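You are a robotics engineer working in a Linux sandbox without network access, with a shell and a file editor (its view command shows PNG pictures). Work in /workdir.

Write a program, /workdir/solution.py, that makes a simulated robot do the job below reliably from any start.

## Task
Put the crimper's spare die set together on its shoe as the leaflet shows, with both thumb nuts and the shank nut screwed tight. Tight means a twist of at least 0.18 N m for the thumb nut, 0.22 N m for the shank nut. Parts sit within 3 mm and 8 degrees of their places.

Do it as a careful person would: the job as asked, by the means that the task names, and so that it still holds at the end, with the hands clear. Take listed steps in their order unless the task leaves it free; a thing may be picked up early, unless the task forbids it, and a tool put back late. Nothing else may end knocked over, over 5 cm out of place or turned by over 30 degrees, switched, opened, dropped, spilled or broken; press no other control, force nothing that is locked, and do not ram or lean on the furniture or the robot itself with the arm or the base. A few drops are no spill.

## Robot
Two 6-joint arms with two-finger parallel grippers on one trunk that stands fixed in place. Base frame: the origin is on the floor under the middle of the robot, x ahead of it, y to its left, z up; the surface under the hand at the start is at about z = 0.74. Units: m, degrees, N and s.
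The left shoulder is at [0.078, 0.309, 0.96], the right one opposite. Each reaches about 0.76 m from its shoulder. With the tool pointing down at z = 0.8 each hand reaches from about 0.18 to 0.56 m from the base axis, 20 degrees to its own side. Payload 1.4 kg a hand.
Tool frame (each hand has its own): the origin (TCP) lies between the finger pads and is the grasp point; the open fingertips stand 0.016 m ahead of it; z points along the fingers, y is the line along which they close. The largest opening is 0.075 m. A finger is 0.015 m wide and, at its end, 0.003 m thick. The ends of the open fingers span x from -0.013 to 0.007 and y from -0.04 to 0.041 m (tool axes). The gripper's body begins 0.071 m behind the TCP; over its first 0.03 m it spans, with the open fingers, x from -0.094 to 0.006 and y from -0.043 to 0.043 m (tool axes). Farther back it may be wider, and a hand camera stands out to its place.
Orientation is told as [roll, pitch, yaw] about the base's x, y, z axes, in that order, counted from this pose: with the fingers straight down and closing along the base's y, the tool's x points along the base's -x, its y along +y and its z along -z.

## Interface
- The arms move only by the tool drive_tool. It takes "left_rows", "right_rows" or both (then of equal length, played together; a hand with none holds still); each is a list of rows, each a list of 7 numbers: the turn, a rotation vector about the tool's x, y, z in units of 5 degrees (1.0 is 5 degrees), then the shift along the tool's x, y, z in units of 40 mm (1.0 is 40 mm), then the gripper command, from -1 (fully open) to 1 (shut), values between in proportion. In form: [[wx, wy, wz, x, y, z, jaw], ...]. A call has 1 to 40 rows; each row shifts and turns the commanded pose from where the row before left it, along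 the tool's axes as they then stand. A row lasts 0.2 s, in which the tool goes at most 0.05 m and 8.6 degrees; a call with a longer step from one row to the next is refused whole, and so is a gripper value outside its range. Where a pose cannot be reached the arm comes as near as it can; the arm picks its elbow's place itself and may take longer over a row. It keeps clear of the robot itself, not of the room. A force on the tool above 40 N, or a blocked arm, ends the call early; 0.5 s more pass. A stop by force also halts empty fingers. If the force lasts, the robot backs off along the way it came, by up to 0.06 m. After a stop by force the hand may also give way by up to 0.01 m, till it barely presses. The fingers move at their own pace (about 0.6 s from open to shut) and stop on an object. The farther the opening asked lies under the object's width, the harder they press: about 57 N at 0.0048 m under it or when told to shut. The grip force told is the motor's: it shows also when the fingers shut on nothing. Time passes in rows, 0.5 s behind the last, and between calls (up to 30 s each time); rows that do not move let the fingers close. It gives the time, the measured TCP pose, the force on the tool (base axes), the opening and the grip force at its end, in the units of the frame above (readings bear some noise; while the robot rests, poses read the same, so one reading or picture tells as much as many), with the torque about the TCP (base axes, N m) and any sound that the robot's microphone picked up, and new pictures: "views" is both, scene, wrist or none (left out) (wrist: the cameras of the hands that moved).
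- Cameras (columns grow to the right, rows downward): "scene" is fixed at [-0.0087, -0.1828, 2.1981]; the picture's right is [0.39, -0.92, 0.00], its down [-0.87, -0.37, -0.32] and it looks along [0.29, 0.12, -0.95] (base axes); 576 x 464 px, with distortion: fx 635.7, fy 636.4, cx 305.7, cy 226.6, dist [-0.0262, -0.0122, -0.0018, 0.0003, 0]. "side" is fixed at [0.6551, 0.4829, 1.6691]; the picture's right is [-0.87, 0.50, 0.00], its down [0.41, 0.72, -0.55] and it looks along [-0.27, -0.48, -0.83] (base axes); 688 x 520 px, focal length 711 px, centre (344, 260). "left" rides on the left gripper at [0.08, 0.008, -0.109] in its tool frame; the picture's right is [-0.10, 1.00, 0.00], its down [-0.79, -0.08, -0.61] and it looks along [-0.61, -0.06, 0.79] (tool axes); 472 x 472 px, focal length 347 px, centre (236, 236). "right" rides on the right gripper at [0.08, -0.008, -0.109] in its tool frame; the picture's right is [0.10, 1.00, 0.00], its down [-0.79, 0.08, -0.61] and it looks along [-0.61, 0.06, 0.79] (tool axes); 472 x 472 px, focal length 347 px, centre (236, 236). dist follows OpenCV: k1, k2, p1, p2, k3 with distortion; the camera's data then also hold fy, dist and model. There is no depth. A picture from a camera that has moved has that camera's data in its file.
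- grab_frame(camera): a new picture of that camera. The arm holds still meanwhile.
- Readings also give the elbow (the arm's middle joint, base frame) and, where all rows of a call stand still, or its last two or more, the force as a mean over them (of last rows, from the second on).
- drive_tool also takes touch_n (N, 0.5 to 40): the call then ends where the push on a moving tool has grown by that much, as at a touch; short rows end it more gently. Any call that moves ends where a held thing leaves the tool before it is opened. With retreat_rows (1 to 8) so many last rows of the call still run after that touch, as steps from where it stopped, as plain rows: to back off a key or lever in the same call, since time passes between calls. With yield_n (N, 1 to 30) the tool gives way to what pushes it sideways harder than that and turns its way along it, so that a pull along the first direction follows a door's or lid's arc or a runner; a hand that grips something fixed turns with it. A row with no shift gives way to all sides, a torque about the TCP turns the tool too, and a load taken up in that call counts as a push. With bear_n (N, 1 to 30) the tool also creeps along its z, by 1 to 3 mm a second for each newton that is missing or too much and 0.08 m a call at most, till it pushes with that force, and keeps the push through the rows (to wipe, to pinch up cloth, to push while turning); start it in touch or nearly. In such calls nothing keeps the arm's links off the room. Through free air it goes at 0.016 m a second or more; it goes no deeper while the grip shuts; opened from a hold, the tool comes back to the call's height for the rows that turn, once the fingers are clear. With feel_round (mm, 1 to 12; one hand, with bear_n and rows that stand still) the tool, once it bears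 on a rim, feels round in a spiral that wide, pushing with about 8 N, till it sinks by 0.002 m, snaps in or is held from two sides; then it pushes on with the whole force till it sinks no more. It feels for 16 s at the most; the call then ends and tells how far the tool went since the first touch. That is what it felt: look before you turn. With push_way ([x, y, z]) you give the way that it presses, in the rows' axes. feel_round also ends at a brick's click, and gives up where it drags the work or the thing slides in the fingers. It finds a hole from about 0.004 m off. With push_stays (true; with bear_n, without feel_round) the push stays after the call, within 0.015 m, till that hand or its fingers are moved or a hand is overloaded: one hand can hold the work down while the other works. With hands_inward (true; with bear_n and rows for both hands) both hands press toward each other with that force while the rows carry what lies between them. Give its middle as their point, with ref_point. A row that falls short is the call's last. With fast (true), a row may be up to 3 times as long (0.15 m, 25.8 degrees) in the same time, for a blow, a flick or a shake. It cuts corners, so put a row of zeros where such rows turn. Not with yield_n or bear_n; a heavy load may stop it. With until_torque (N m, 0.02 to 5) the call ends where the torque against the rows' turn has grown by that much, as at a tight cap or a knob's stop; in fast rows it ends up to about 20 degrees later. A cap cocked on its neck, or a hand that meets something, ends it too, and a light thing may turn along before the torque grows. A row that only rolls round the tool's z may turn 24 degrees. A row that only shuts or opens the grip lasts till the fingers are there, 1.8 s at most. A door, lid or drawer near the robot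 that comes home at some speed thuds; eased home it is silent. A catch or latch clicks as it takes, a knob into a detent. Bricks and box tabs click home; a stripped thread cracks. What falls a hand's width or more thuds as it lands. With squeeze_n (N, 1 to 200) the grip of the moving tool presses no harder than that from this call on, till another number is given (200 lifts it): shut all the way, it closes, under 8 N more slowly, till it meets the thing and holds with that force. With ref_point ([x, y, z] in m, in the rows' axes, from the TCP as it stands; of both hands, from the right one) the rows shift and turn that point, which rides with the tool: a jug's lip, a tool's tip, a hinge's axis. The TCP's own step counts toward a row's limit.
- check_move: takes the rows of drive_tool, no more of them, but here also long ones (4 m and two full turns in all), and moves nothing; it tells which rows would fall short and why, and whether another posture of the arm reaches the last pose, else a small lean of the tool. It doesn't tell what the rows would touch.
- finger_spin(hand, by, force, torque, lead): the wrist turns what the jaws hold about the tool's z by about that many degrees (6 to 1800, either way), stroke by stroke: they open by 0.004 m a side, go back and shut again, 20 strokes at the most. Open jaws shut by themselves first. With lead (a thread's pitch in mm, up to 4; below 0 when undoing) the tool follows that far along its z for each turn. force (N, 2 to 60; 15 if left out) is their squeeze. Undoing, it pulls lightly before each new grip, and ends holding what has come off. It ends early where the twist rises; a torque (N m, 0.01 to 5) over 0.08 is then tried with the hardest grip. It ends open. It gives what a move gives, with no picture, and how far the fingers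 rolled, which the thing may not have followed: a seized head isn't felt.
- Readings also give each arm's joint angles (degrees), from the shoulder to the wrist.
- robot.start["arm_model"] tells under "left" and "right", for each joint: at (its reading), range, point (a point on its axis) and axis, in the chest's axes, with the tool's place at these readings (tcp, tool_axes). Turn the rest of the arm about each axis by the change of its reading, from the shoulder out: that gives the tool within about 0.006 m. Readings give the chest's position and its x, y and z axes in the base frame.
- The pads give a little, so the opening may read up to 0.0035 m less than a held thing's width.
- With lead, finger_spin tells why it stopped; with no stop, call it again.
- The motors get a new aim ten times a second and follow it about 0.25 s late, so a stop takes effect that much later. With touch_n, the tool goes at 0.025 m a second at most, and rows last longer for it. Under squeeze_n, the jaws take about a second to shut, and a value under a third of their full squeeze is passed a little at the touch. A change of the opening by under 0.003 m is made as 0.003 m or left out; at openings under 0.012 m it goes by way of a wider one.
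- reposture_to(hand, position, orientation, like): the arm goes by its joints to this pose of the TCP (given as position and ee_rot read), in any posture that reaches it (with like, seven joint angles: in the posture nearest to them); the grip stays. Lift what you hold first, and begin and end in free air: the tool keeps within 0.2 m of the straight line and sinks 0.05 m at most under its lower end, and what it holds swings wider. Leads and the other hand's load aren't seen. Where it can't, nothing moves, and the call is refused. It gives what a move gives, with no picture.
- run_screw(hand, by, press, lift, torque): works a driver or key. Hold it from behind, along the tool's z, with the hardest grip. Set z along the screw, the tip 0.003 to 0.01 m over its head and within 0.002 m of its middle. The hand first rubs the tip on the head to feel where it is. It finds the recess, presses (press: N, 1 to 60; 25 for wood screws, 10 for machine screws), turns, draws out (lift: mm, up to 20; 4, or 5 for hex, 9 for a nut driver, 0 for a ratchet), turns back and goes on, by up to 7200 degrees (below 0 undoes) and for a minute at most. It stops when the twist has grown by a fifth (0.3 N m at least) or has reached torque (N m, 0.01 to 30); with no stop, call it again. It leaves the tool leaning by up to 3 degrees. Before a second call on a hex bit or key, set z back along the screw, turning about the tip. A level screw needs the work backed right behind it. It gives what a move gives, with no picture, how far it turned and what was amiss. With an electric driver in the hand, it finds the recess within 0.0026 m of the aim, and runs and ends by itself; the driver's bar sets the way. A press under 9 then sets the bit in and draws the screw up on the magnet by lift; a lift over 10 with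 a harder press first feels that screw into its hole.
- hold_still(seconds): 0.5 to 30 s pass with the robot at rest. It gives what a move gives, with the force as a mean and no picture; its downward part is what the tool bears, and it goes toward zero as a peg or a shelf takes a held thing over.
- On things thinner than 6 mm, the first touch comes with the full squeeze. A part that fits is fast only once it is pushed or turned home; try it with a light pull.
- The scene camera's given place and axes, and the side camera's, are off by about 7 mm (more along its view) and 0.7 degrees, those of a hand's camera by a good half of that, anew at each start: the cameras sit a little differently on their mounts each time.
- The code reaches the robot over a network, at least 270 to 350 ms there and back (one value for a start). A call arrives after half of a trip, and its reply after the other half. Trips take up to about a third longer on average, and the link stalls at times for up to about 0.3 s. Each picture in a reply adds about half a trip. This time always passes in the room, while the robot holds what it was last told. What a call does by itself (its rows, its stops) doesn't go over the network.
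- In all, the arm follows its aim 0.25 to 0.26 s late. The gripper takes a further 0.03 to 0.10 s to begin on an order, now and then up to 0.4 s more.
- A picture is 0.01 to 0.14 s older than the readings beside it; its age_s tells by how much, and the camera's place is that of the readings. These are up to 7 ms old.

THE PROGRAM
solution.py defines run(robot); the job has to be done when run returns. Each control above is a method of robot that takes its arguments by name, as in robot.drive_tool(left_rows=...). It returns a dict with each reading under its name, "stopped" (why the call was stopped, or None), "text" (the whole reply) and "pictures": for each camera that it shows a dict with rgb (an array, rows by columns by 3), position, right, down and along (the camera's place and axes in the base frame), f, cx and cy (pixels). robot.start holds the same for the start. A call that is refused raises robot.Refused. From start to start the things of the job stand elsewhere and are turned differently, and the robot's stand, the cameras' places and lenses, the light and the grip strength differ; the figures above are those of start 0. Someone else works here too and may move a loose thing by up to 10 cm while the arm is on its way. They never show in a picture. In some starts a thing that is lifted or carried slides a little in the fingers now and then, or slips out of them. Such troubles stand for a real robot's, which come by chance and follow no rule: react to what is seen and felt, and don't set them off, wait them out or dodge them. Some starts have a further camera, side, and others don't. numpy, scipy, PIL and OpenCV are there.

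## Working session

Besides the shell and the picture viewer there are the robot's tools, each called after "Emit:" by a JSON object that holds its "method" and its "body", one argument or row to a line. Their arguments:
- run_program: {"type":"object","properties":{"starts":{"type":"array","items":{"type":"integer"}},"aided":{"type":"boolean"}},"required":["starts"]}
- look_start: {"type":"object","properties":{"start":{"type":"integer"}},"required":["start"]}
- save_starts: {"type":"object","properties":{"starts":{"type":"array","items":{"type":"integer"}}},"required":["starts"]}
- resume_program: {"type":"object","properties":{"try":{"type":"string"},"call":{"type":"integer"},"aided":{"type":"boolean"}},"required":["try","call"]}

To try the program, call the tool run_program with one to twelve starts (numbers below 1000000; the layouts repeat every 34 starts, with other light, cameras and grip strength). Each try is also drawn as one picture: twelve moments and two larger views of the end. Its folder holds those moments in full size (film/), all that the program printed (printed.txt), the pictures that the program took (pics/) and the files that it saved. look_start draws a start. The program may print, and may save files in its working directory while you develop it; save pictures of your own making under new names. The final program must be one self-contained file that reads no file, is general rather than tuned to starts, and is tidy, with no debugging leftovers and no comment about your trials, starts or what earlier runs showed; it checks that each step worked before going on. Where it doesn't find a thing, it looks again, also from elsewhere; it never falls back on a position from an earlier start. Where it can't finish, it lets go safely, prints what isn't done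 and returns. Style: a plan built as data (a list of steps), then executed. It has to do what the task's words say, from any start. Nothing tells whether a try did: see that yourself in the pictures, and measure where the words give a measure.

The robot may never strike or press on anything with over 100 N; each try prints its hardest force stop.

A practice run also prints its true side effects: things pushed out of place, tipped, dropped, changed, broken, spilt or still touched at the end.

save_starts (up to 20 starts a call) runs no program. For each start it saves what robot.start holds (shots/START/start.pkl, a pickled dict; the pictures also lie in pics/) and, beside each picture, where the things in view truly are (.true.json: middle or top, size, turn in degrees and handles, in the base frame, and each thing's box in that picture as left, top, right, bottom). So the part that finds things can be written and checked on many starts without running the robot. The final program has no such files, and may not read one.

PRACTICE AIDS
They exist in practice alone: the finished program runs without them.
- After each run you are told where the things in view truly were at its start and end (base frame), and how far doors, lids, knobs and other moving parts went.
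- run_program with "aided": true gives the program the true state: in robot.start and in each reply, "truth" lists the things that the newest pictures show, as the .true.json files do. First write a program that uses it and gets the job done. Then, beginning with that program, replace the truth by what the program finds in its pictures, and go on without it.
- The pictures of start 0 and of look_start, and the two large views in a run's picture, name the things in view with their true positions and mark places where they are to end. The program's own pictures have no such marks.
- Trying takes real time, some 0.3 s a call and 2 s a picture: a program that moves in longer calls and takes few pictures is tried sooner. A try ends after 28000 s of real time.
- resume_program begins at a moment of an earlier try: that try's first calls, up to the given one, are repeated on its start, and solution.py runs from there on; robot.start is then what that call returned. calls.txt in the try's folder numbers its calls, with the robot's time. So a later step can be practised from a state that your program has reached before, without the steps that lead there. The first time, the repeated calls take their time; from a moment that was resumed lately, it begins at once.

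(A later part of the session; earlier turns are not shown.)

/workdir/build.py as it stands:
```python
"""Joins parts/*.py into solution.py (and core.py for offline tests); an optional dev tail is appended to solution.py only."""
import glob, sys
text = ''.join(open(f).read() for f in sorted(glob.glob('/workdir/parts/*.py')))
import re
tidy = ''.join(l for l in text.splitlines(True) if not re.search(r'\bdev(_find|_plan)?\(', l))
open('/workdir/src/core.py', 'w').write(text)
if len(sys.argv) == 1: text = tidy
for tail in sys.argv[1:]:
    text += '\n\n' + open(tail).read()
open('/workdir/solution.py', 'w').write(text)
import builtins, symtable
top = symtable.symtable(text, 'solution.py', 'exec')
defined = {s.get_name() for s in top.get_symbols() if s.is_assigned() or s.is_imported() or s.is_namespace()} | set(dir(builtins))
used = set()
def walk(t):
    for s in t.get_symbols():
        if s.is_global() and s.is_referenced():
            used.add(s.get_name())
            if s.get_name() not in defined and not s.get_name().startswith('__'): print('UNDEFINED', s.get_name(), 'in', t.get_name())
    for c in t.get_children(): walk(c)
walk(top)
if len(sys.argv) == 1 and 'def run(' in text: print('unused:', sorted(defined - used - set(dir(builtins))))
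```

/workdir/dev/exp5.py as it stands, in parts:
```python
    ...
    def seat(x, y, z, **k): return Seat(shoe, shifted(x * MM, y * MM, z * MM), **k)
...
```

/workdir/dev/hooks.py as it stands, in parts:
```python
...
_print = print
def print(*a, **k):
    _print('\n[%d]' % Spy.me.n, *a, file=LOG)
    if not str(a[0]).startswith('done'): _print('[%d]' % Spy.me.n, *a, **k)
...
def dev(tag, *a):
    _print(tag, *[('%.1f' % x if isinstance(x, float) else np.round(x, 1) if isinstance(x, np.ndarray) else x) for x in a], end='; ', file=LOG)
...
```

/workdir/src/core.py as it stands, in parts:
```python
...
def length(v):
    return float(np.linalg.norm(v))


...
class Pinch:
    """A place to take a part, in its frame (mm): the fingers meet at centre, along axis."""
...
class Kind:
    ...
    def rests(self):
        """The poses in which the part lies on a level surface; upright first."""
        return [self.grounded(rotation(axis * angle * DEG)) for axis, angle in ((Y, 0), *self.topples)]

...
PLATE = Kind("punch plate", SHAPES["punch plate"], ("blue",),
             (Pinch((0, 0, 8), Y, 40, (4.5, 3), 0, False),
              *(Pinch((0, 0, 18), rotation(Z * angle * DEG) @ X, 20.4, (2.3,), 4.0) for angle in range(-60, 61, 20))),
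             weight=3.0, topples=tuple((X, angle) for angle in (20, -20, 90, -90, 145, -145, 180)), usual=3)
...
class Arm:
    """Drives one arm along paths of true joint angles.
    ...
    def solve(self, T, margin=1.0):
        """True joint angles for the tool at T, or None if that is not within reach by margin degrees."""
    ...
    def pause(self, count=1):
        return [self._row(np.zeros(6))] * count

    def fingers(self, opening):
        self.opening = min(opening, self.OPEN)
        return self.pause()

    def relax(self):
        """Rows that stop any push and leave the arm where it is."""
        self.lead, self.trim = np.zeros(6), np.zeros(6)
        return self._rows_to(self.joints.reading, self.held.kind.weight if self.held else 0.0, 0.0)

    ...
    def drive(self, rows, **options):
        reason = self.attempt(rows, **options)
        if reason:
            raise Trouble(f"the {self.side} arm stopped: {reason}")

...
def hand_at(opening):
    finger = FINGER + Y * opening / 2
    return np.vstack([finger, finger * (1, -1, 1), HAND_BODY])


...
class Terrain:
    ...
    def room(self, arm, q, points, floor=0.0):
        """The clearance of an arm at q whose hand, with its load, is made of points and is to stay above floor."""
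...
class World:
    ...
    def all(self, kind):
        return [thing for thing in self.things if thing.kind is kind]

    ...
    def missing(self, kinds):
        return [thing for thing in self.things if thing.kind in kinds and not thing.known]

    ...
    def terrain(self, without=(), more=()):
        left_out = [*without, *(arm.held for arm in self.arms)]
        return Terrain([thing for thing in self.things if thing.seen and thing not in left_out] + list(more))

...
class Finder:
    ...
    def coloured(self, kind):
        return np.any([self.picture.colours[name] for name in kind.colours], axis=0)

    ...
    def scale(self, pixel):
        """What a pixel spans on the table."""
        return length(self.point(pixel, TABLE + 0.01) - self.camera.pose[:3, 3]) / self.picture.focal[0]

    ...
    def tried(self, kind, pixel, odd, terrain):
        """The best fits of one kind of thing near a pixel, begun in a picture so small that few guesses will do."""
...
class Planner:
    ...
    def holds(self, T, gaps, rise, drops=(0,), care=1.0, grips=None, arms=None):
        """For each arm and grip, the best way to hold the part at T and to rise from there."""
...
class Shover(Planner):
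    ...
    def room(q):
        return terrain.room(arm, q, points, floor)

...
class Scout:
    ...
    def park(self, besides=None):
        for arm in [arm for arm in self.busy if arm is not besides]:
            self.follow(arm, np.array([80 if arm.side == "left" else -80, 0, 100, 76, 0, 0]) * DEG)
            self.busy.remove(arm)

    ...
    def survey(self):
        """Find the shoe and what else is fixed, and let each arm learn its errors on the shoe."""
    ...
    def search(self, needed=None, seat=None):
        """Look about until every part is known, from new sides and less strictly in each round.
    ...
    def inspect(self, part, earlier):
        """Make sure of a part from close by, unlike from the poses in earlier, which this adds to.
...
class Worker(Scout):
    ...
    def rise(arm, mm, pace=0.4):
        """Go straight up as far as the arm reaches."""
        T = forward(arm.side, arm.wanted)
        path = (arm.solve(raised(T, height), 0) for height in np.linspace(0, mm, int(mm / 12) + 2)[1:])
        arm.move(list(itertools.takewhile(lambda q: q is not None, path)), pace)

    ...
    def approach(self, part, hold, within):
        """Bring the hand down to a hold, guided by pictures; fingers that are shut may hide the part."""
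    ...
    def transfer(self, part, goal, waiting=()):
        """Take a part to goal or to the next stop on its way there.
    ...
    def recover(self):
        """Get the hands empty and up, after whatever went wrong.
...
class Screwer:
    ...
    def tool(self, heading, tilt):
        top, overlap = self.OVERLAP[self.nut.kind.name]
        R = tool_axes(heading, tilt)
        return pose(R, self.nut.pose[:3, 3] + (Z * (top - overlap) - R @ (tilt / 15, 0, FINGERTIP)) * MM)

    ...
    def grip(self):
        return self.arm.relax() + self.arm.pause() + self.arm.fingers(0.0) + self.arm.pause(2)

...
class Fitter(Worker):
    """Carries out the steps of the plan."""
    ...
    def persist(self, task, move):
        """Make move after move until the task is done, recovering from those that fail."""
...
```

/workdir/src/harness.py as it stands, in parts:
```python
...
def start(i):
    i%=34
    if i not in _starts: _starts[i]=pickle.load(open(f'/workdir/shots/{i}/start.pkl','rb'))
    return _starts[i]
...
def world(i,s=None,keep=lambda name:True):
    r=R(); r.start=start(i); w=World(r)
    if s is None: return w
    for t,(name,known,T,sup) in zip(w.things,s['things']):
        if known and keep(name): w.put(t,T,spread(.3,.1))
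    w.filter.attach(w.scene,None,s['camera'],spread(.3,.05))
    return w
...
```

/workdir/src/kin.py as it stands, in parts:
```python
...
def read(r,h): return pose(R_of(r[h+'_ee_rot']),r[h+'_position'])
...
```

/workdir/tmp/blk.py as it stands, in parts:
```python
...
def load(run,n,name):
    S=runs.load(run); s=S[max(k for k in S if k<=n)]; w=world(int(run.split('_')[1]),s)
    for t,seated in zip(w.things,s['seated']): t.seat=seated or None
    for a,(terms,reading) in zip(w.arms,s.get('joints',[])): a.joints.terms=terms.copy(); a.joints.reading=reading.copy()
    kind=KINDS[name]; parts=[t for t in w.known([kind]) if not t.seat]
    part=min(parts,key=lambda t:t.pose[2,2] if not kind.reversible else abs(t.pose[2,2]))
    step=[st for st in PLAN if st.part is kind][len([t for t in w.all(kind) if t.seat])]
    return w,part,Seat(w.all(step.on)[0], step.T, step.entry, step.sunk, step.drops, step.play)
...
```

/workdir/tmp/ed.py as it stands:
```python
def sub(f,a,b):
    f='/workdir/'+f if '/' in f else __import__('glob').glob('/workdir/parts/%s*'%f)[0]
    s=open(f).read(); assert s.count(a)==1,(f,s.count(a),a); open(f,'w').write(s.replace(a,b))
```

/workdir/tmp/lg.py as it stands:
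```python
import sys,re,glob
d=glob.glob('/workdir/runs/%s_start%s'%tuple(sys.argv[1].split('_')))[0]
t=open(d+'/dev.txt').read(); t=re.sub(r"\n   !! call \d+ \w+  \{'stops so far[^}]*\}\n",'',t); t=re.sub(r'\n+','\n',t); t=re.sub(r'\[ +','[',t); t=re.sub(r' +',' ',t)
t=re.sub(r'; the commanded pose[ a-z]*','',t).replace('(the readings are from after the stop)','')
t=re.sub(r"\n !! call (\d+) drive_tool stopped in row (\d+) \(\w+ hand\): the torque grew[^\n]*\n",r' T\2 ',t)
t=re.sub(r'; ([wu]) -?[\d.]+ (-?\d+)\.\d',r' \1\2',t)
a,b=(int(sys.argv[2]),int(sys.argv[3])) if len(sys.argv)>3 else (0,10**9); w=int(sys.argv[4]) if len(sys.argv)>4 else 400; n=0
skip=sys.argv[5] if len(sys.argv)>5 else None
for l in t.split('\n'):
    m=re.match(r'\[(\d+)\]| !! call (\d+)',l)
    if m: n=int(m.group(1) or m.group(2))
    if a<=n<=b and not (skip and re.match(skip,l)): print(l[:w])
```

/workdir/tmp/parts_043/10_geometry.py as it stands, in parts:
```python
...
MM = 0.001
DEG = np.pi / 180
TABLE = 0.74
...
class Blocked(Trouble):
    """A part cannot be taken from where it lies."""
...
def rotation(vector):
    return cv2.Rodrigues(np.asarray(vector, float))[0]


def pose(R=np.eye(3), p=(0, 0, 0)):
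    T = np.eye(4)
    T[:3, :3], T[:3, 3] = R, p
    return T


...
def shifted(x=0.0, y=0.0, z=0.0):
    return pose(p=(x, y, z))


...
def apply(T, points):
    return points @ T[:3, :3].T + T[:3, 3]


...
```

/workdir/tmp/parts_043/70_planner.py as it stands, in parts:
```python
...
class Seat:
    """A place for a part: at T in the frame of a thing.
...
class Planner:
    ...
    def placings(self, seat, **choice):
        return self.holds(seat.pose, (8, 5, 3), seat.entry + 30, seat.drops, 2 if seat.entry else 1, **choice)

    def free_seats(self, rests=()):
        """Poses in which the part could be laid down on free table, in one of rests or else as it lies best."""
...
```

```bash
cd /workdir && head -22 parts/10_geometry.py; grep -n "squeeze_n" parts/*.py; cat > tmp/e1.py <<'E'
import sys; sys.path.insert(0,'tmp')
from ed import sub
sub('65','borrowed = 0 if large else self.taken','borrowed = 0 if large or "grey" not in kind.colours else self.taken')
sub('65','if kind.pinches and self.effort > 1 else []','if self.effort > 1 and kind.pinches and self.world.missing([kind]) else []')
sub('65','''        finds = [find for kind in dict.fromkeys(kinds)
                 if self.coloured(kind)[disc].mean() > 0.3 and (0.1 if kind.large else 0.06) < radius / kind.radius < 1.1
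                 and (kind.large or self.scale(pixel) < 1.1 * MM)
                 for find in self.tried(kind, pixel, odd, terrain) if find]
''','''        kinds = [kind for kind in dict.fromkeys(kinds)
                 if self.coloured(kind)[disc].mean() > 0.3 and (0.1 if kind.large else 0.06) < radius / kind.radius < 1.1
                 and (kind.large or self.scale(pixel) < 1.1 * MM)]
        finds = [find for kind in kinds if self.world.missing(kinds) for find in self.tried(kind, pixel, odd, terrain) if find]
''')
sub('25','''             (Pinch((0, 0, 8), Y, 40, (4.5, 3), 0, False),
''','''             (Pinch((0, 0, 8), Y, 40, (4.5, 3), 0, False), Pinch((0, 16, 6), Z, 12, (3,), 4.0, False),
''')
sub('70','abs(tool[2, 1]) < 0.6','abs(tool[2, 1]) < 0.8')
sub('70','''itertools.product((X, Y), (-80, -60, 60, 80)):
            U = R @ rotation(axis * angle * DEG)
            if U[2, 2] > R[2, 2] + 0.4 and any(pinch.axis @ axis > 0.99 for pinch in self.kind.pinches):
''','''itertools.product((Y,) if self.kind.round else (X, Y), (-80, -60, -40, 40, 60, 80)):
            U = R @ rotation(axis * angle * DEG)
            if U[2, 2] > R[2, 2] + 0.4:
''')
sub('70','''def in_the_way(''','''class Turner(Planner):
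    """Plans to turn the plate over: lifted by one end it pivots in the fingers, and is laid down the other way."""

    END = Pinch((84, 0, 6), Y, 40, (4, 2), 0, False)
    SPAN, LIFT = 0.168, 70 * DEG

    def best(self):
        """A hold at one end, and the joint angles that lead from there straight up and over the other end."""
        grips = [grip for grip in replace(PLATE, pinches=(self.END,)).grips if abs(grip.T[2, 2]) > 0.9]
        for hold in sorted(self.holds(self.part.pose, (9, 5.5), 45, grips=grips).values(), key=lambda hold: hold.cost):
            T = self.part.pose @ hold.turn
            end, way = apply(T, np.array(self.END.centre) * MM), -T[:3, 0] * (1, 1, 0)
            across = np.cross(Z, way) * np.sign(np.cross(Z, way) @ T[:3, 1])
            level = pose(rotation(np.cross(T[:3, 1], across))) @ shifted(*-end) @ T @ hold.grip.T
            path = []
            for angle in np.linspace(15, 178, 18) * DEG:
                place = end + way * self.SPAN * max(0, np.cos(self.LIFT) - np.cos(angle))
                path.append(hold.arm.solve(shifted(*place[:2], TABLE + 8 * MM + self.SPAN * np.sin(angle)) @ level, 3))
            if all(q is not None and self.terrain.room(hold.arm, q, hand_at(hold.opening)) > 3 for q in path):
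                return hold, path
        raise Blocked("no room to turn the plate over")


def in_the_way(''')
sub('80','''    def grasp(self, arm, part, pinch):''','''    def turn_over(self, plate):
        try:
            hold, path = Turner(self.world, plate).best()
        except Blocked:
            return self.transfer(plate, None)
        dev('\\nTURN', hold.arm.side, plate.middle * 1000, 'cost', float(hold.cost))
        arm = hold.arm
        self.approach(plate, hold, 1.5)
        plate.known = False
        arm.drive(arm.relax() + arm.pause() + arm.fingers(0.0) + arm.pause(6), squeeze_n=7)
        arm.move(path, 0.25)
        arm.drive(arm.fingers(hold.opening) + arm.pause(2))
        self.rise(arm, 40)

    def grasp(self, arm, part, pinch):''')
sub('80','''        self.inspect(part, [])
        planner''','''        self.inspect(part, [])
        if goal and part.kind is PLATE and part.pose[2, 2] < -0.5:
            return self.turn_over(part)
        planner''')
sub('10','from dataclasses import dataclass, field','from dataclasses import dataclass, field, replace')
E
python tmp/e1.py; cat > dev/turn.py <<'E'
# ---- turn the plate over a few times
_move = Arm.move
def move(self, path, pace=1.0, learn=0.0):
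    if len(path) == 18 and pace == 0.25:
        for k in range(0, 18, 3):
            _move(self, path[k:k + 3], pace); dev('w', self.width / MM, 'f', np.array(self.reply[self.side + '_contact_force']))
            shot = self.robot.grab_frame(camera='side' if 'side' in self.robot.start['pictures'] else 'scene')
    else: _move(self, path, pace, learn)
Arm.move = move
def _run(robot):
    f = Fitter(robot); f.survey(); f.search()
    plate = f.world.all(PLATE)[0]
    f.persist('away', lambda: f.transfer(plate, None) or True)
    for k in range(3):
        def go():
            f.search(PLATE); f.inspect(plate, []); print('plate z axis', plate.pose[:3, 2], plate.middle); f.turn_over(plate); return True
        f.persist('turn', go)
    f.search(PLATE); print('plate z axis', plate.pose[:3, 2], plate.middle)
    f.recover(); f.park()
E
python build.py dev/hooks.py dev/turn.py; python - <<'E'
import pickle
print([i for i in range(34) if 'side' in pickle.load(open(f'/workdir/shots/{i}/start.pkl','rb'))['pictures']])
E
```

```text
"""Put the crimper's die set together on its shoe.

The hand cameras measure every part by fitting its edges.  One Kalman filter holds those
measurements together with the errors of the arms' readings.  A planner picks hands and grips
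(setting a part down in between where it has to be turned over or passed on), and each step of
PLAN is checked in a picture before the next begins.
"""
import heapq
import itertools
from contextlib import suppress
from dataclasses import dataclass, field
from functools import cached_property, partial

import cv2
import numpy as np
from scipy.spatial import ConvexHull
from scipy.spatial.transform import Rotation

MM = 0.001
DEG = np.pi / 180
TABLE = 0.74
X, Y, Z = np.eye(3)
parts/80_worker.py:89:        arm.drive(arm.relax() + arm.pause() + arm.fingers(0.0) + arm.pause(2), squeeze_n=200)
parts/85_screwing.py:106:                                  squeeze_n=40, until_torque=0.25)
parts/85_screwing.py:117:        arm.drive(self.grip(), squeeze_n=200)
parts/85_screwing.py:149:            arm.drive(self.let_go() + arm.rows(self.path(self.heading, self.first, 17)), squeeze_n=200)
[0, 1, 2, 3, 4, 5, 6, 7, 8, 9, 10, 11, 12, 13, 14, 15, 16, 17, 18, 19, 20, 21, 22, 23, 24, 25, 26, 27, 28, 29, 30, 31, 32, 33]
```

Emit:
{"method": "run_program", "body": {
  "starts": [350,355,357,361],
  "aided": true
}}

```text
start 350: the program crashed; ended at 210 s after 90 calls; force stops 0; side effects: none; picture: runs/045_start350/film.png
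truly, at the start (base frame, m): die block middle [0.582, -0.034, 0.751], turned -173.0 degrees; die clamp middle [0.383, -0.139, 0.745], turned 114.0 degrees; guide pillar middle [0.38, 0.259, 0.794], turned -60.0 degrees; die spring middle [0.531, 0.158, 0.762], turned -74.0 degrees; die clamp middle [0.306, -0.303, 0.745], turned -109.0 degrees; guide pillar middle [0.424, 0.18, 0.794], turned -60.0 degrees; die spring middle [0.582, 0.114, 0.762], turned 40.0 degrees; strip stop pin middle [0.608, 0.245, 0.753], turned -154.0 degrees; punch plate middle [0.61, -0.368, 0.757], turned -20.0 degrees; curling punch middle [0.577, 0.037, 0.763], turned 163.0 degrees; thumb nut middle [0.287, -0.12, 0.747], turned 116.0 degrees; thumb nut middle [0.313, -0.246, 0.747], turned 4.0 degrees; shank nut middle [0.486, -0.22, 0.765], turned 166.0 degrees; die parts board middle [0.429, -0.324, 0.744], turned -90.0 degrees; pin holder middle [0.367, 0.2, 0.754], turned -60.0 degrees; plate rest middle [0.569, -0.27, 0.747], turned -82.0 degrees
truly, at the end (base frame, m): die block middle [0.582, -0.034, 0.751], turned -173.0 degrees; die clamp middle [0.383, -0.139, 0.745], turned 114.0 degrees; guide pillar middle [0.38, 0.259, 0.794], turned -60.0 degrees; die spring middle [0.531, 0.158, 0.762], turned -74.0 degrees; die clamp middle [0.306, -0.303, 0.745], turned -109.0 degrees; guide pillar middle [0.424, 0.18, 0.794], turned -60.0 degrees; die spring middle [0.582, 0.114, 0.762], turned 40.0 degrees; strip stop pin middle [0.608, 0.245, 0.753], turned -154.0 degrees; punch plate middle [0.331, -0.011, 0.75], turned 84.0 degrees; curling punch middle [0.577, 0.037, 0.763], turned 163.0 degrees; thumb nut middle [0.287, -0.12, 0.747], turned 116.0 degrees; thumb nut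 middle [0.313, -0.246, 0.747], turned 4.0 degrees; shank nut middle [0.486, -0.22, 0.765], turned 166.0 degrees; pin holder middle [0.367, 0.2, 0.754], turned -60.0 degrees
[52] away: the punch plate has slipped
[62] away: the punch plate is not where it was
[64] away: the punch plate is not where it was
[66] away: the punch plate is not where it was
[68] away: the punch plate is not where it was
[70] away: the punch plate is not where it was
[72] away: the punch plate is not where it was
[74] away: the punch plate is not where it was
[76] away: the punch plate is not where it was
[78] away: the punch plate is not where it was
[80] away: the punch plate is not where it was
[82] away: the punch plate is not where it was
[84] away: the punch plate is not where it was
[86] away: the punch plate is not where it was
[88] away: the punch plate is not where it was
[90] away: the punch plate is not where it was
Traceback (most recent call last):
  File "solution.py", line 2569, in run
    _run(Spy(robot)); _print('cpu %.0f' % (time.process_time() - t))
    ~~~~^^^^^^^^^^^^
  File "solution.py", line 2592, in _run
    f.persist('away', lambda: f.transfer(plate, None) or True)
    ~~~~~~~~~^^^^^^^^^^^^^^^^^^^^^^^^^^^^^^^^^^^^^^^^^^^^^^^^^
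  File "solution.py", line 2486, in persist
    raise trouble
  File "solution.py", line 2478, in persist
    if move():
       ~~~~^^
  File "solution.py", line 2592, in <lambda>
    f.persist('away', lambda: f.transfer(plate, None) or True)
                              ~~~~~~~~~~^^^^^^^^^^^^^
  File "solution.py", line 2171, in transfer
    self.inspect(part, [])
    ~~~~~~~~~~~~^^^^^^^^^^
  File "solution.py", line 1984, in inspect
    raise Trouble(f"the {part.kind.name} is not where it was")
<run_path>.Trouble: the punch plate is not where it was

start 355: the program ran to its end; ended at 568 s after 214 calls; force stops 0; side effects: none; picture: runs/045_start355/film.png
truly, at the start (base frame, m): die block middle [0.48, -0.264, 0.759], turned 83.0 degrees; die clamp middle [0.431, 0.063, 0.745], turned 135.0 degrees; guide pillar middle [0.612, 0.377, 0.794], turned -60.0 degrees; die spring middle [0.678, 0.056, 0.762], turned 23.0 degrees; die clamp middle [0.711, -0.318, 0.745], turned -159.0 degrees; guide pillar middle [0.657, 0.299, 0.794], turned -60.0 degrees; die spring middle [0.393, 0.292, 0.762], turned -43.0 degrees; strip stop pin middle [0.414, 0.171, 0.753], turned 103.0 degrees; punch plate middle [0.498, -0.058, 0.756], turned -177.0 degrees; curling punch middle [0.48, 0.279, 0.763], turned 123.0 degrees; thumb nut middle [0.449, -0.159, 0.755], turned -4.0 degrees; thumb nut middle [0.395, -0.226, 0.747], turned -97.0 degrees; shank nut middle [0.412, -0.306, 0.757], turned -122.0 degrees; die parts board middle [0.522, -0.195, 0.744], turned -90.0 degrees; pin holder middle [0.6, 0.318, 0.754], turned -60.0 degrees; plate rest middle [0.667, -0.195, 0.747], turned -90.0 degrees
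truly, at the end (base frame, m): die block middle [0.48, -0.264, 0.759], turned 83.0 degrees; die clamp middle [0.431, 0.063, 0.745], turned 135.0 degrees; guide pillar middle [0.612, 0.377, 0.794], turned -60.0 degrees; die spring middle [0.678, 0.056, 0.762], turned 23.0 degrees; die clamp middle [0.711, -0.318, 0.745], turned -159.0 degrees; guide pillar middle [0.657, 0.299, 0.794], turned -60.0 degrees; die spring middle [0.393, 0.292, 0.762], turned -43.0 degrees; strip stop pin middle [0.414, 0.171, 0.753], turned 103.0 degrees; punch plate middle [0.412, -0.05, 0.75], turned 30.0 degrees; curling punch middle [0.48, 0.279, 0.763], turned 123.0 degrees; thumb nut middle [0.449, -0.159, 0.755], turned -4.0 degrees; thumb nut middle [0.395, -0.226, 0.747], turned -97.0 degrees; shank nut middle [0.412, -0.306, 0.757], turned -122.0 degrees
[85] plate z axis [0. 0. 1.] [0.4  0.   0.75]
[121] plate z axis [-0.01 -0.   -1.  ] [0.36 0.05 0.75]
[142] turn: the right arm stopped: stopped in row 8 (right hand): the held thing left the tool; the commanded pose is now the measured one
[151] plate z axis [0.14 0.14 0.98] [ 0.42 -0.01  0.75]
[183] plate z axis [-0. -0.  1.] [0.41 0.41 0.75]
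[211] plate z axis [-0.  0.  1.] [ 0.41 -0.05  0.75]
cpu 203

start 357: the program ran to its end; ended at 308 s after 156 calls; force stops 0; side effects: none; picture: runs/045_start357/film.png
truly, at the start (base frame, m): die block middle [0.457, -0.112, 0.756], turned 59.0 degrees; die clamp middle [0.269, -0.245, 0.753], turned -164.0 degrees; guide pillar middle [0.346, 0.288, 0.794], turned -88.0 degrees; die spring middle [0.515, 0.15, 0.762], turned -80.0 degrees; die clamp middle [0.668, -0.3, 0.745], turned -12.0 degrees; guide pillar middle [0.349, 0.198, 0.794], turned -88.0 degrees; die spring middle [0.452, 0.337, 0.762], turned 61.0 degrees; strip stop pin middle [0.241, 0.089, 0.753], turned 7.0 degrees; punch plate middle [0.52, -0.36, 0.75], turned -178.0 degrees; curling punch middle [0.409, 0.408, 0.763], turned 34.0 degrees; thumb nut middle [0.274, -0.07, 0.747], turned -164.0 degrees; thumb nut middle [0.429, -0.427, 0.747], turned 9.0 degrees; shank nut middle [0.327, 0.025, 0.757], turned 5.0 degrees; pin holder middle [0.308, 0.241, 0.754], turned -88.0 degrees; die parts board middle [0.329, -0.233, 0.744], turned -81.0 degrees; plate rest middle [0.517, -0.245, 0.747], turned -90.0 degrees
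truly, at the end (base frame, m): die block middle [0.457, -0.112, 0.756], turned 59.0 degrees; die clamp middle [0.269, -0.245, 0.753], turned -164.0 degrees; guide pillar middle [0.346, 0.288, 0.794], turned -88.0 degrees; die spring middle [0.515, 0.15, 0.762], turned -80.0 degrees; die clamp middle [0.668, -0.3, 0.745], turned -12.0 degrees; guide pillar middle [0.349, 0.198, 0.794], turned -88.0 degrees; die spring middle [0.452, 0.337, 0.762], turned 61.0 degrees; strip stop pin middle [0.241, 0.089, 0.753], turned 7.0 degrees; punch plate middle [0.481, 0.289, 0.75], turned 179.0 degrees; curling punch middle [0.409, 0.408, 0.763], turned 34.0 degrees; thumb nut middle [0.274, -0.07, 0.747], turned -164.0 degrees; thumb nut middle [0.429, -0.427, 0.747], turned 9.0 degrees; shank nut middle [0.327, 0.025, 0.757], turned 5.0 degrees; pin holder middle [0.308, 0.241, 0.754], turned -88.0 degrees
[71] plate z axis [0. 0. 1.] [0.26 0.04 0.75]
[100] plate z axis [-0.  0.  1.] [0.47 0.29 0.75]
[128] plate z axis [0. 0. 1.] [0.26 0.04 0.75]
[153] plate z axis [-0. -0.  1.] [0.47 0.29 0.75]
cpu 64

start 361: the program ran to its end; ended at 391 s after 181 calls; force stops 0; side effects: none; picture: runs/045_start361/film.png
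truly, at the start (base frame, m): die block middle [0.335, 0.166, 0.751], turned 141.0 degrees; die clamp middle [0.466, -0.348, 0.745], turned 105.0 degrees; guide pillar middle [0.442, 0.38, 0.794], turned -94.0 degrees; die spring middle [0.517, 0.32, 0.762], turned -75.0 degrees; die clamp middle [0.454, -0.233, 0.751], turned -70.0 degrees; guide pillar middle [0.436, 0.291, 0.794], turned -94.0 degrees; die spring middle [0.511, 0.487, 0.762], turned -9.0 degrees; strip stop pin middle [0.484, 0.447, 0.753], turned 133.0 degrees; punch plate middle [0.585, -0.173, 0.757], turned -151.0 degrees; curling punch middle [0.273, 0.216, 0.763], turned 148.0 degrees; thumb nut middle [0.281, 0.004, 0.747], turned -106.0 degrees; thumb nut middle [0.439, -0.043, 0.755], turned 173.0 degrees; shank nut middle [0.361, -0.119, 0.765], turned 81.0 degrees; pin holder middle [0.399, 0.338, 0.754], turned -94.0 degrees; die parts board middle [0.372, -0.145, 0.744], turned -90.0 degrees; plate rest middle [0.521, -0.118, 0.747], turned -96.0 degrees
truly, at the end (base frame, m): die block middle [0.335, 0.166, 0.751], turned 141.0 degrees; die clamp middle [0.466, -0.348, 0.745], turned 105.0 degrees; guide pillar middle [0.442, 0.38, 0.794], turned -94.0 degrees; die spring middle [0.517, 0.32, 0.762], turned -75.0 degrees; die clamp middle [0.454, -0.233, 0.751], turned -70.0 degrees; guide pillar middle [0.436, 0.291, 0.794], turned -94.0 degrees; die spring middle [0.511, 0.487, 0.762], turned -9.0 degrees; strip stop pin middle [0.484, 0.447, 0.753], turned 133.0 degrees; punch plate middle [0.259, -0.2, 0.75], turned -90.0 degrees; curling punch middle [0.273, 0.216, 0.763], turned 148.0 degrees; thumb nut middle [0.281, 0.004, 0.747], turned -106.0 degrees; thumb nut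 middle [0.439, -0.043, 0.755], turned 173.0 degrees; shank nut middle [0.361, -0.119, 0.765], turned 81.0 degrees; pin holder middle [0.399, 0.338, 0.754], turned -94.0 degrees
[63] plate z axis [0. 0. 1.] [0.3  0.1  0.75]
[78] turn: the right arm stopped: stopped in row 9 (right hand): the held thing left the tool; the commanded pose is now the measured one
[87] plate z axis [0.01 0.   1.  ] [0.27 0.14 0.75]
[117] plate z axis [ 0. -0.  1.] [0.27 0.06 0.75]
[147] plate z axis [-0. -0.  1.] [ 0.27 -0.12  0.75]
[178] plate z axis [-0.02  0.   -1.  ] [ 0.27 -0.2   0.75]
cpu 75
```

```bash
cd /workdir && for s in 355 361; do python tmp/lg.py 045_$s 60 400 330 '^\[\d+\] (FOUND|extra|weak|place)' ; done; python - <<'E'
import glob,cv2,numpy as np
rows=[]
for s in (355,361):
    fs=[f for f in sorted(glob.glob(f'/workdir/runs/045_start{s}/pics/*side.png')) if '/000_' not in f]; print(len(fs))
    rows+=[cv2.resize(cv2.imread(f)[60:460,120:600],(264,220),interpolation=cv2.INTER_AREA) for f in fs]
    rows+=[rows[0]*0]*(-len(rows)%6)
cv2.imwrite('/workdir/tmp/m.png',np.vstack([np.hstack(rows[i:i+6]) for i in range(0,len(rows),6)]))
E
```

```text
[80] FORGOT punch plate; 
[85] plate z axis [0. 0. 1.] [0.4 0. 0.75]
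TURN right [403. 4.3 750. ] cost 1.6; w 40.0 f [-0.1 0. -1.8]; w 40.0 f [-1.1 -0.3 -2.1]; w 40.1 f [3. -0.1 2. ]; w 40.2 f [-0.2 0.7 6. ]; w 40.0 f [-0.8 0.3 -0.2]; w 40.0 f [-0.5 -0.4 0.2]; 
[121] plate z axis [-0.01 -0. -1. ] [0.36 0.05 0.75]
TURN right [357.8 47.2 750.7] cost 0.6; w 40.0 f [0.3 -0.7 -1.5]; w 40.0 f [-0.4 0.2 -2.2]; w 40.0 f [-0.6 0.1 2.1]; w 40.0 f [-0.8 -1. 6.2]; w 40.6 f [1.1 -0.8 1.1]; 
 !! call 142 drive_tool stopped in row 8 (right hand): the held thing left the tool{}
[142] turn: the right arm stopped: stopped in row 8 (right hand): the held thing left the tool
[151] plate z axis [0.14 0.14 0.98] [0.42 -0.01 0.75]
[153] t=443 PICK punch plate left via tilt 4 cost 2.0 opening 38.4; 
[183] plate z axis [-0. -0. 1.] [0.41 0.41 0.75]
[185] t=504 PICK punch plate left via tilt 0 cost 0.7 opening 58.0; 
[211] plate z axis [-0. 0. 1.] [0.41 -0.05 0.75]

[63] plate z axis [0. 0. 1.] [0.3 0.1 0.75]
TURN right [295.8 104.7 750.5] cost 2.6; w 39.9 f [-0.4 -0.6 -2.6]; 
 !! call 78 drive_tool stopped in row 9 (right hand): the held thing left the tool{}
[78] turn: the right arm stopped: stopped in row 9 (right hand): the held thing left the tool
[87] plate z axis [0.01 0. 1. ] [0.27 0.14 0.75]
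[89] t=199 PICK punch plate left via tilt -5 cost 0.8 opening 58.0; 
[117] plate z axis [0. -0. 1.] [0.27 0.06 0.75]
[119] t=263 PICK punch plate right via tilt -0 cost 0.7 opening 58.0; 
[147] plate z axis [-0. -0. 1.] [0.27 -0.12 0.75]
TURN right [274.9 -119.2 750.2] cost 1.7; w 39.9 f [-0.6 0.5 -2.9]; w 39.9 f [-0.7 -0.9 -1.4]; w 39.9 f [0.3 3.2 3. ]; w 39.9 f [-0.7 0.4 5.7]; w 39.9 f [0. -0.6 1.6]; w 39.9 f [0. -0.8 -1.3]; 
[178] plate z axis [-0.02 0. -1. ] [0.27 -0.2 0.75]

11
7
```

View /workdir/tmp/m.png

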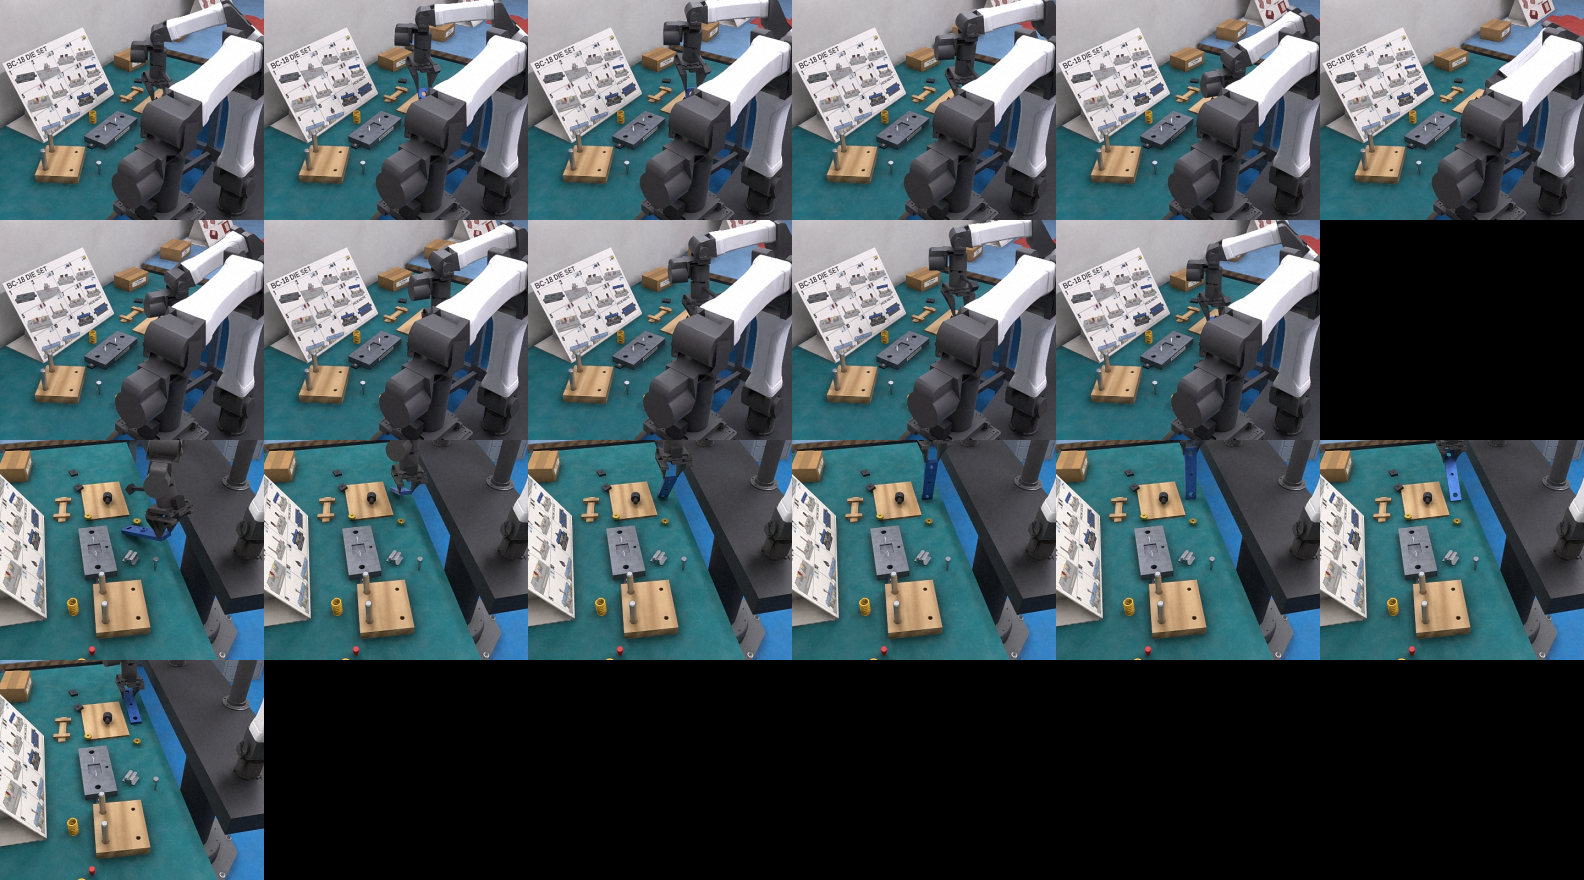

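```bash
cd /workdir && cat > tmp/e1.py <<'E'
import sys,re; sys.path.insert(0,'tmp')
from ed import sub
s=open('parts/70_planner.py').read(); a=s.index('class Turner'); b=s.index('def in_the_way')
s=s[:a]+'''class Turner(Planner):
    """Plans to turn the plate over: lifted by one end it pivots in the fingers, and is laid down the other way."""

    BY_ITS_END = replace(PLATE, pinches=(Pinch((83, 0, 6), Y, 40, (4, 2), 0, False),))
    SPAN, LIFT = 0.168, 70 * DEG

    def swing(self, T):
        """A hold on the plate at T, and the joint angles that lead straight up and over its other end; or None."""
        grips = [grip for grip in self.BY_ITS_END.grips if abs(grip.T[2, 2]) > 0.9]
        for hold in sorted(self.holds(T, (9, 5.5), 45, grips=grips).values(), key=lambda hold: hold.cost):
            U, path = T @ hold.turn, []
            end, way = apply(U, np.array(hold.grip.pinch.centre) * MM), -U[:3, 0] * (1, 1, 0)
            level = pose(rotation(np.cross(U[:3, 1], U[:3, 1] * (1, 1, 0)))) @ shifted(*-end) @ U @ hold.grip.T
            for angle in np.linspace(15, 178, 18) * DEG:
                place = end + way * self.SPAN * max(0, np.cos(self.LIFT) - np.cos(angle))
                path.append(hold.arm.solve(shifted(*place[:2], TABLE + 8 * MM + self.SPAN * np.sin(angle)) @ level, 3))
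            if all(q is not None and self.terrain.room(hold.arm, q, hand_at(hold.opening)) > 3 for q in path):
                return hold, path
        return None

    def roomy_seat(self):
        """The nearest free seat at which the plate, still upside down, could be swung over."""
        seats = sorted(self.free_seats(PLATE.rests[-1:]), key=lambda seat: length(seat.pose[:3, 3] - self.part.middle))
        return next((seat for seat in seats if self.swing(seat.pose) and self.placings(seat)), None)


'''+s[b:]
open('parts/70_planner.py','w').write(s)
sub('80','''        try:
            hold, path = Turner(self.world, plate).best()
        except Blocked:
            return self.transfer(plate, None)
        dev('\\nTURN', hold.arm.side, plate.middle * 1000, 'cost', float(hold.cost))
        arm = hold.arm
''','''        turner = Turner(self.world, plate)
        swing = turner.swing(plate.pose)
        if not swing:
            return self.transfer(plate, turner.roomy_seat())
        hold, path = swing
        arm = hold.arm
        dev('\\nTURN', hold.arm.side, plate.middle * 1000, 'cost', float(hold.cost))
''')
sub('80','squeeze_n=7','squeeze_n=10')
sub('80','if goal and part.kind is PLATE and part.pose[2, 2] < -0.5:','if part.kind is PLATE and part.pose[2, 2] < -0.5 and goal and goal.T[2, 2] > 0:')
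E
python tmp/e1.py; cat > dev/turn.py <<'E'
# ---- turn the plate over a few times
def roomy(self):
    seats = sorted(self.free_seats(PLATE.rests[-1:] if self.part.pose[2, 2] < 0 else PLATE.rests[:1]), key=lambda seat: length(seat.pose[:3, 3] - self.part.middle))
    good = [seat for seat in seats if self.swing(seat.pose) and self.placings(seat)]; dev('roomy', len(good), len(seats))
    return good[0] if good else None
Turner.roomy_seat = roomy
def _run(robot):
    f = Fitter(robot); f.survey(); f.search()
    plate = f.world.all(PLATE)[0]
    def found():
        f.search(PLATE); f.inspect(plate, []); _print('plate', plate.pose[:3, 2], plate.middle); dev('\nplate', plate.pose[:3, 2], plate.middle * 1000)
    def until(up, move):
        found()
        if plate.pose[2, 2] * up > 0.9: return True
        move()
    try:
        f.persist('away', lambda: found() or f.transfer(plate, Turner(f.world, plate).roomy_seat()) or True)
        for k in range(2):
            f.persist('down', lambda: until(-1, lambda: f.turn_over(plate)))
            if k: f.persist('away', lambda: found() or f.transfer(plate, None) or True)
            f.persist('up', lambda: until(1, lambda: f.transfer(plate, Seat(f.world.shoe, shifted(0, 0.006, 0.069)))))
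    except Trouble as e: print('END', e)
    f.recover(); f.park()
E
python build.py dev/hooks.py dev/turn.py
```

```text
(no output)
```

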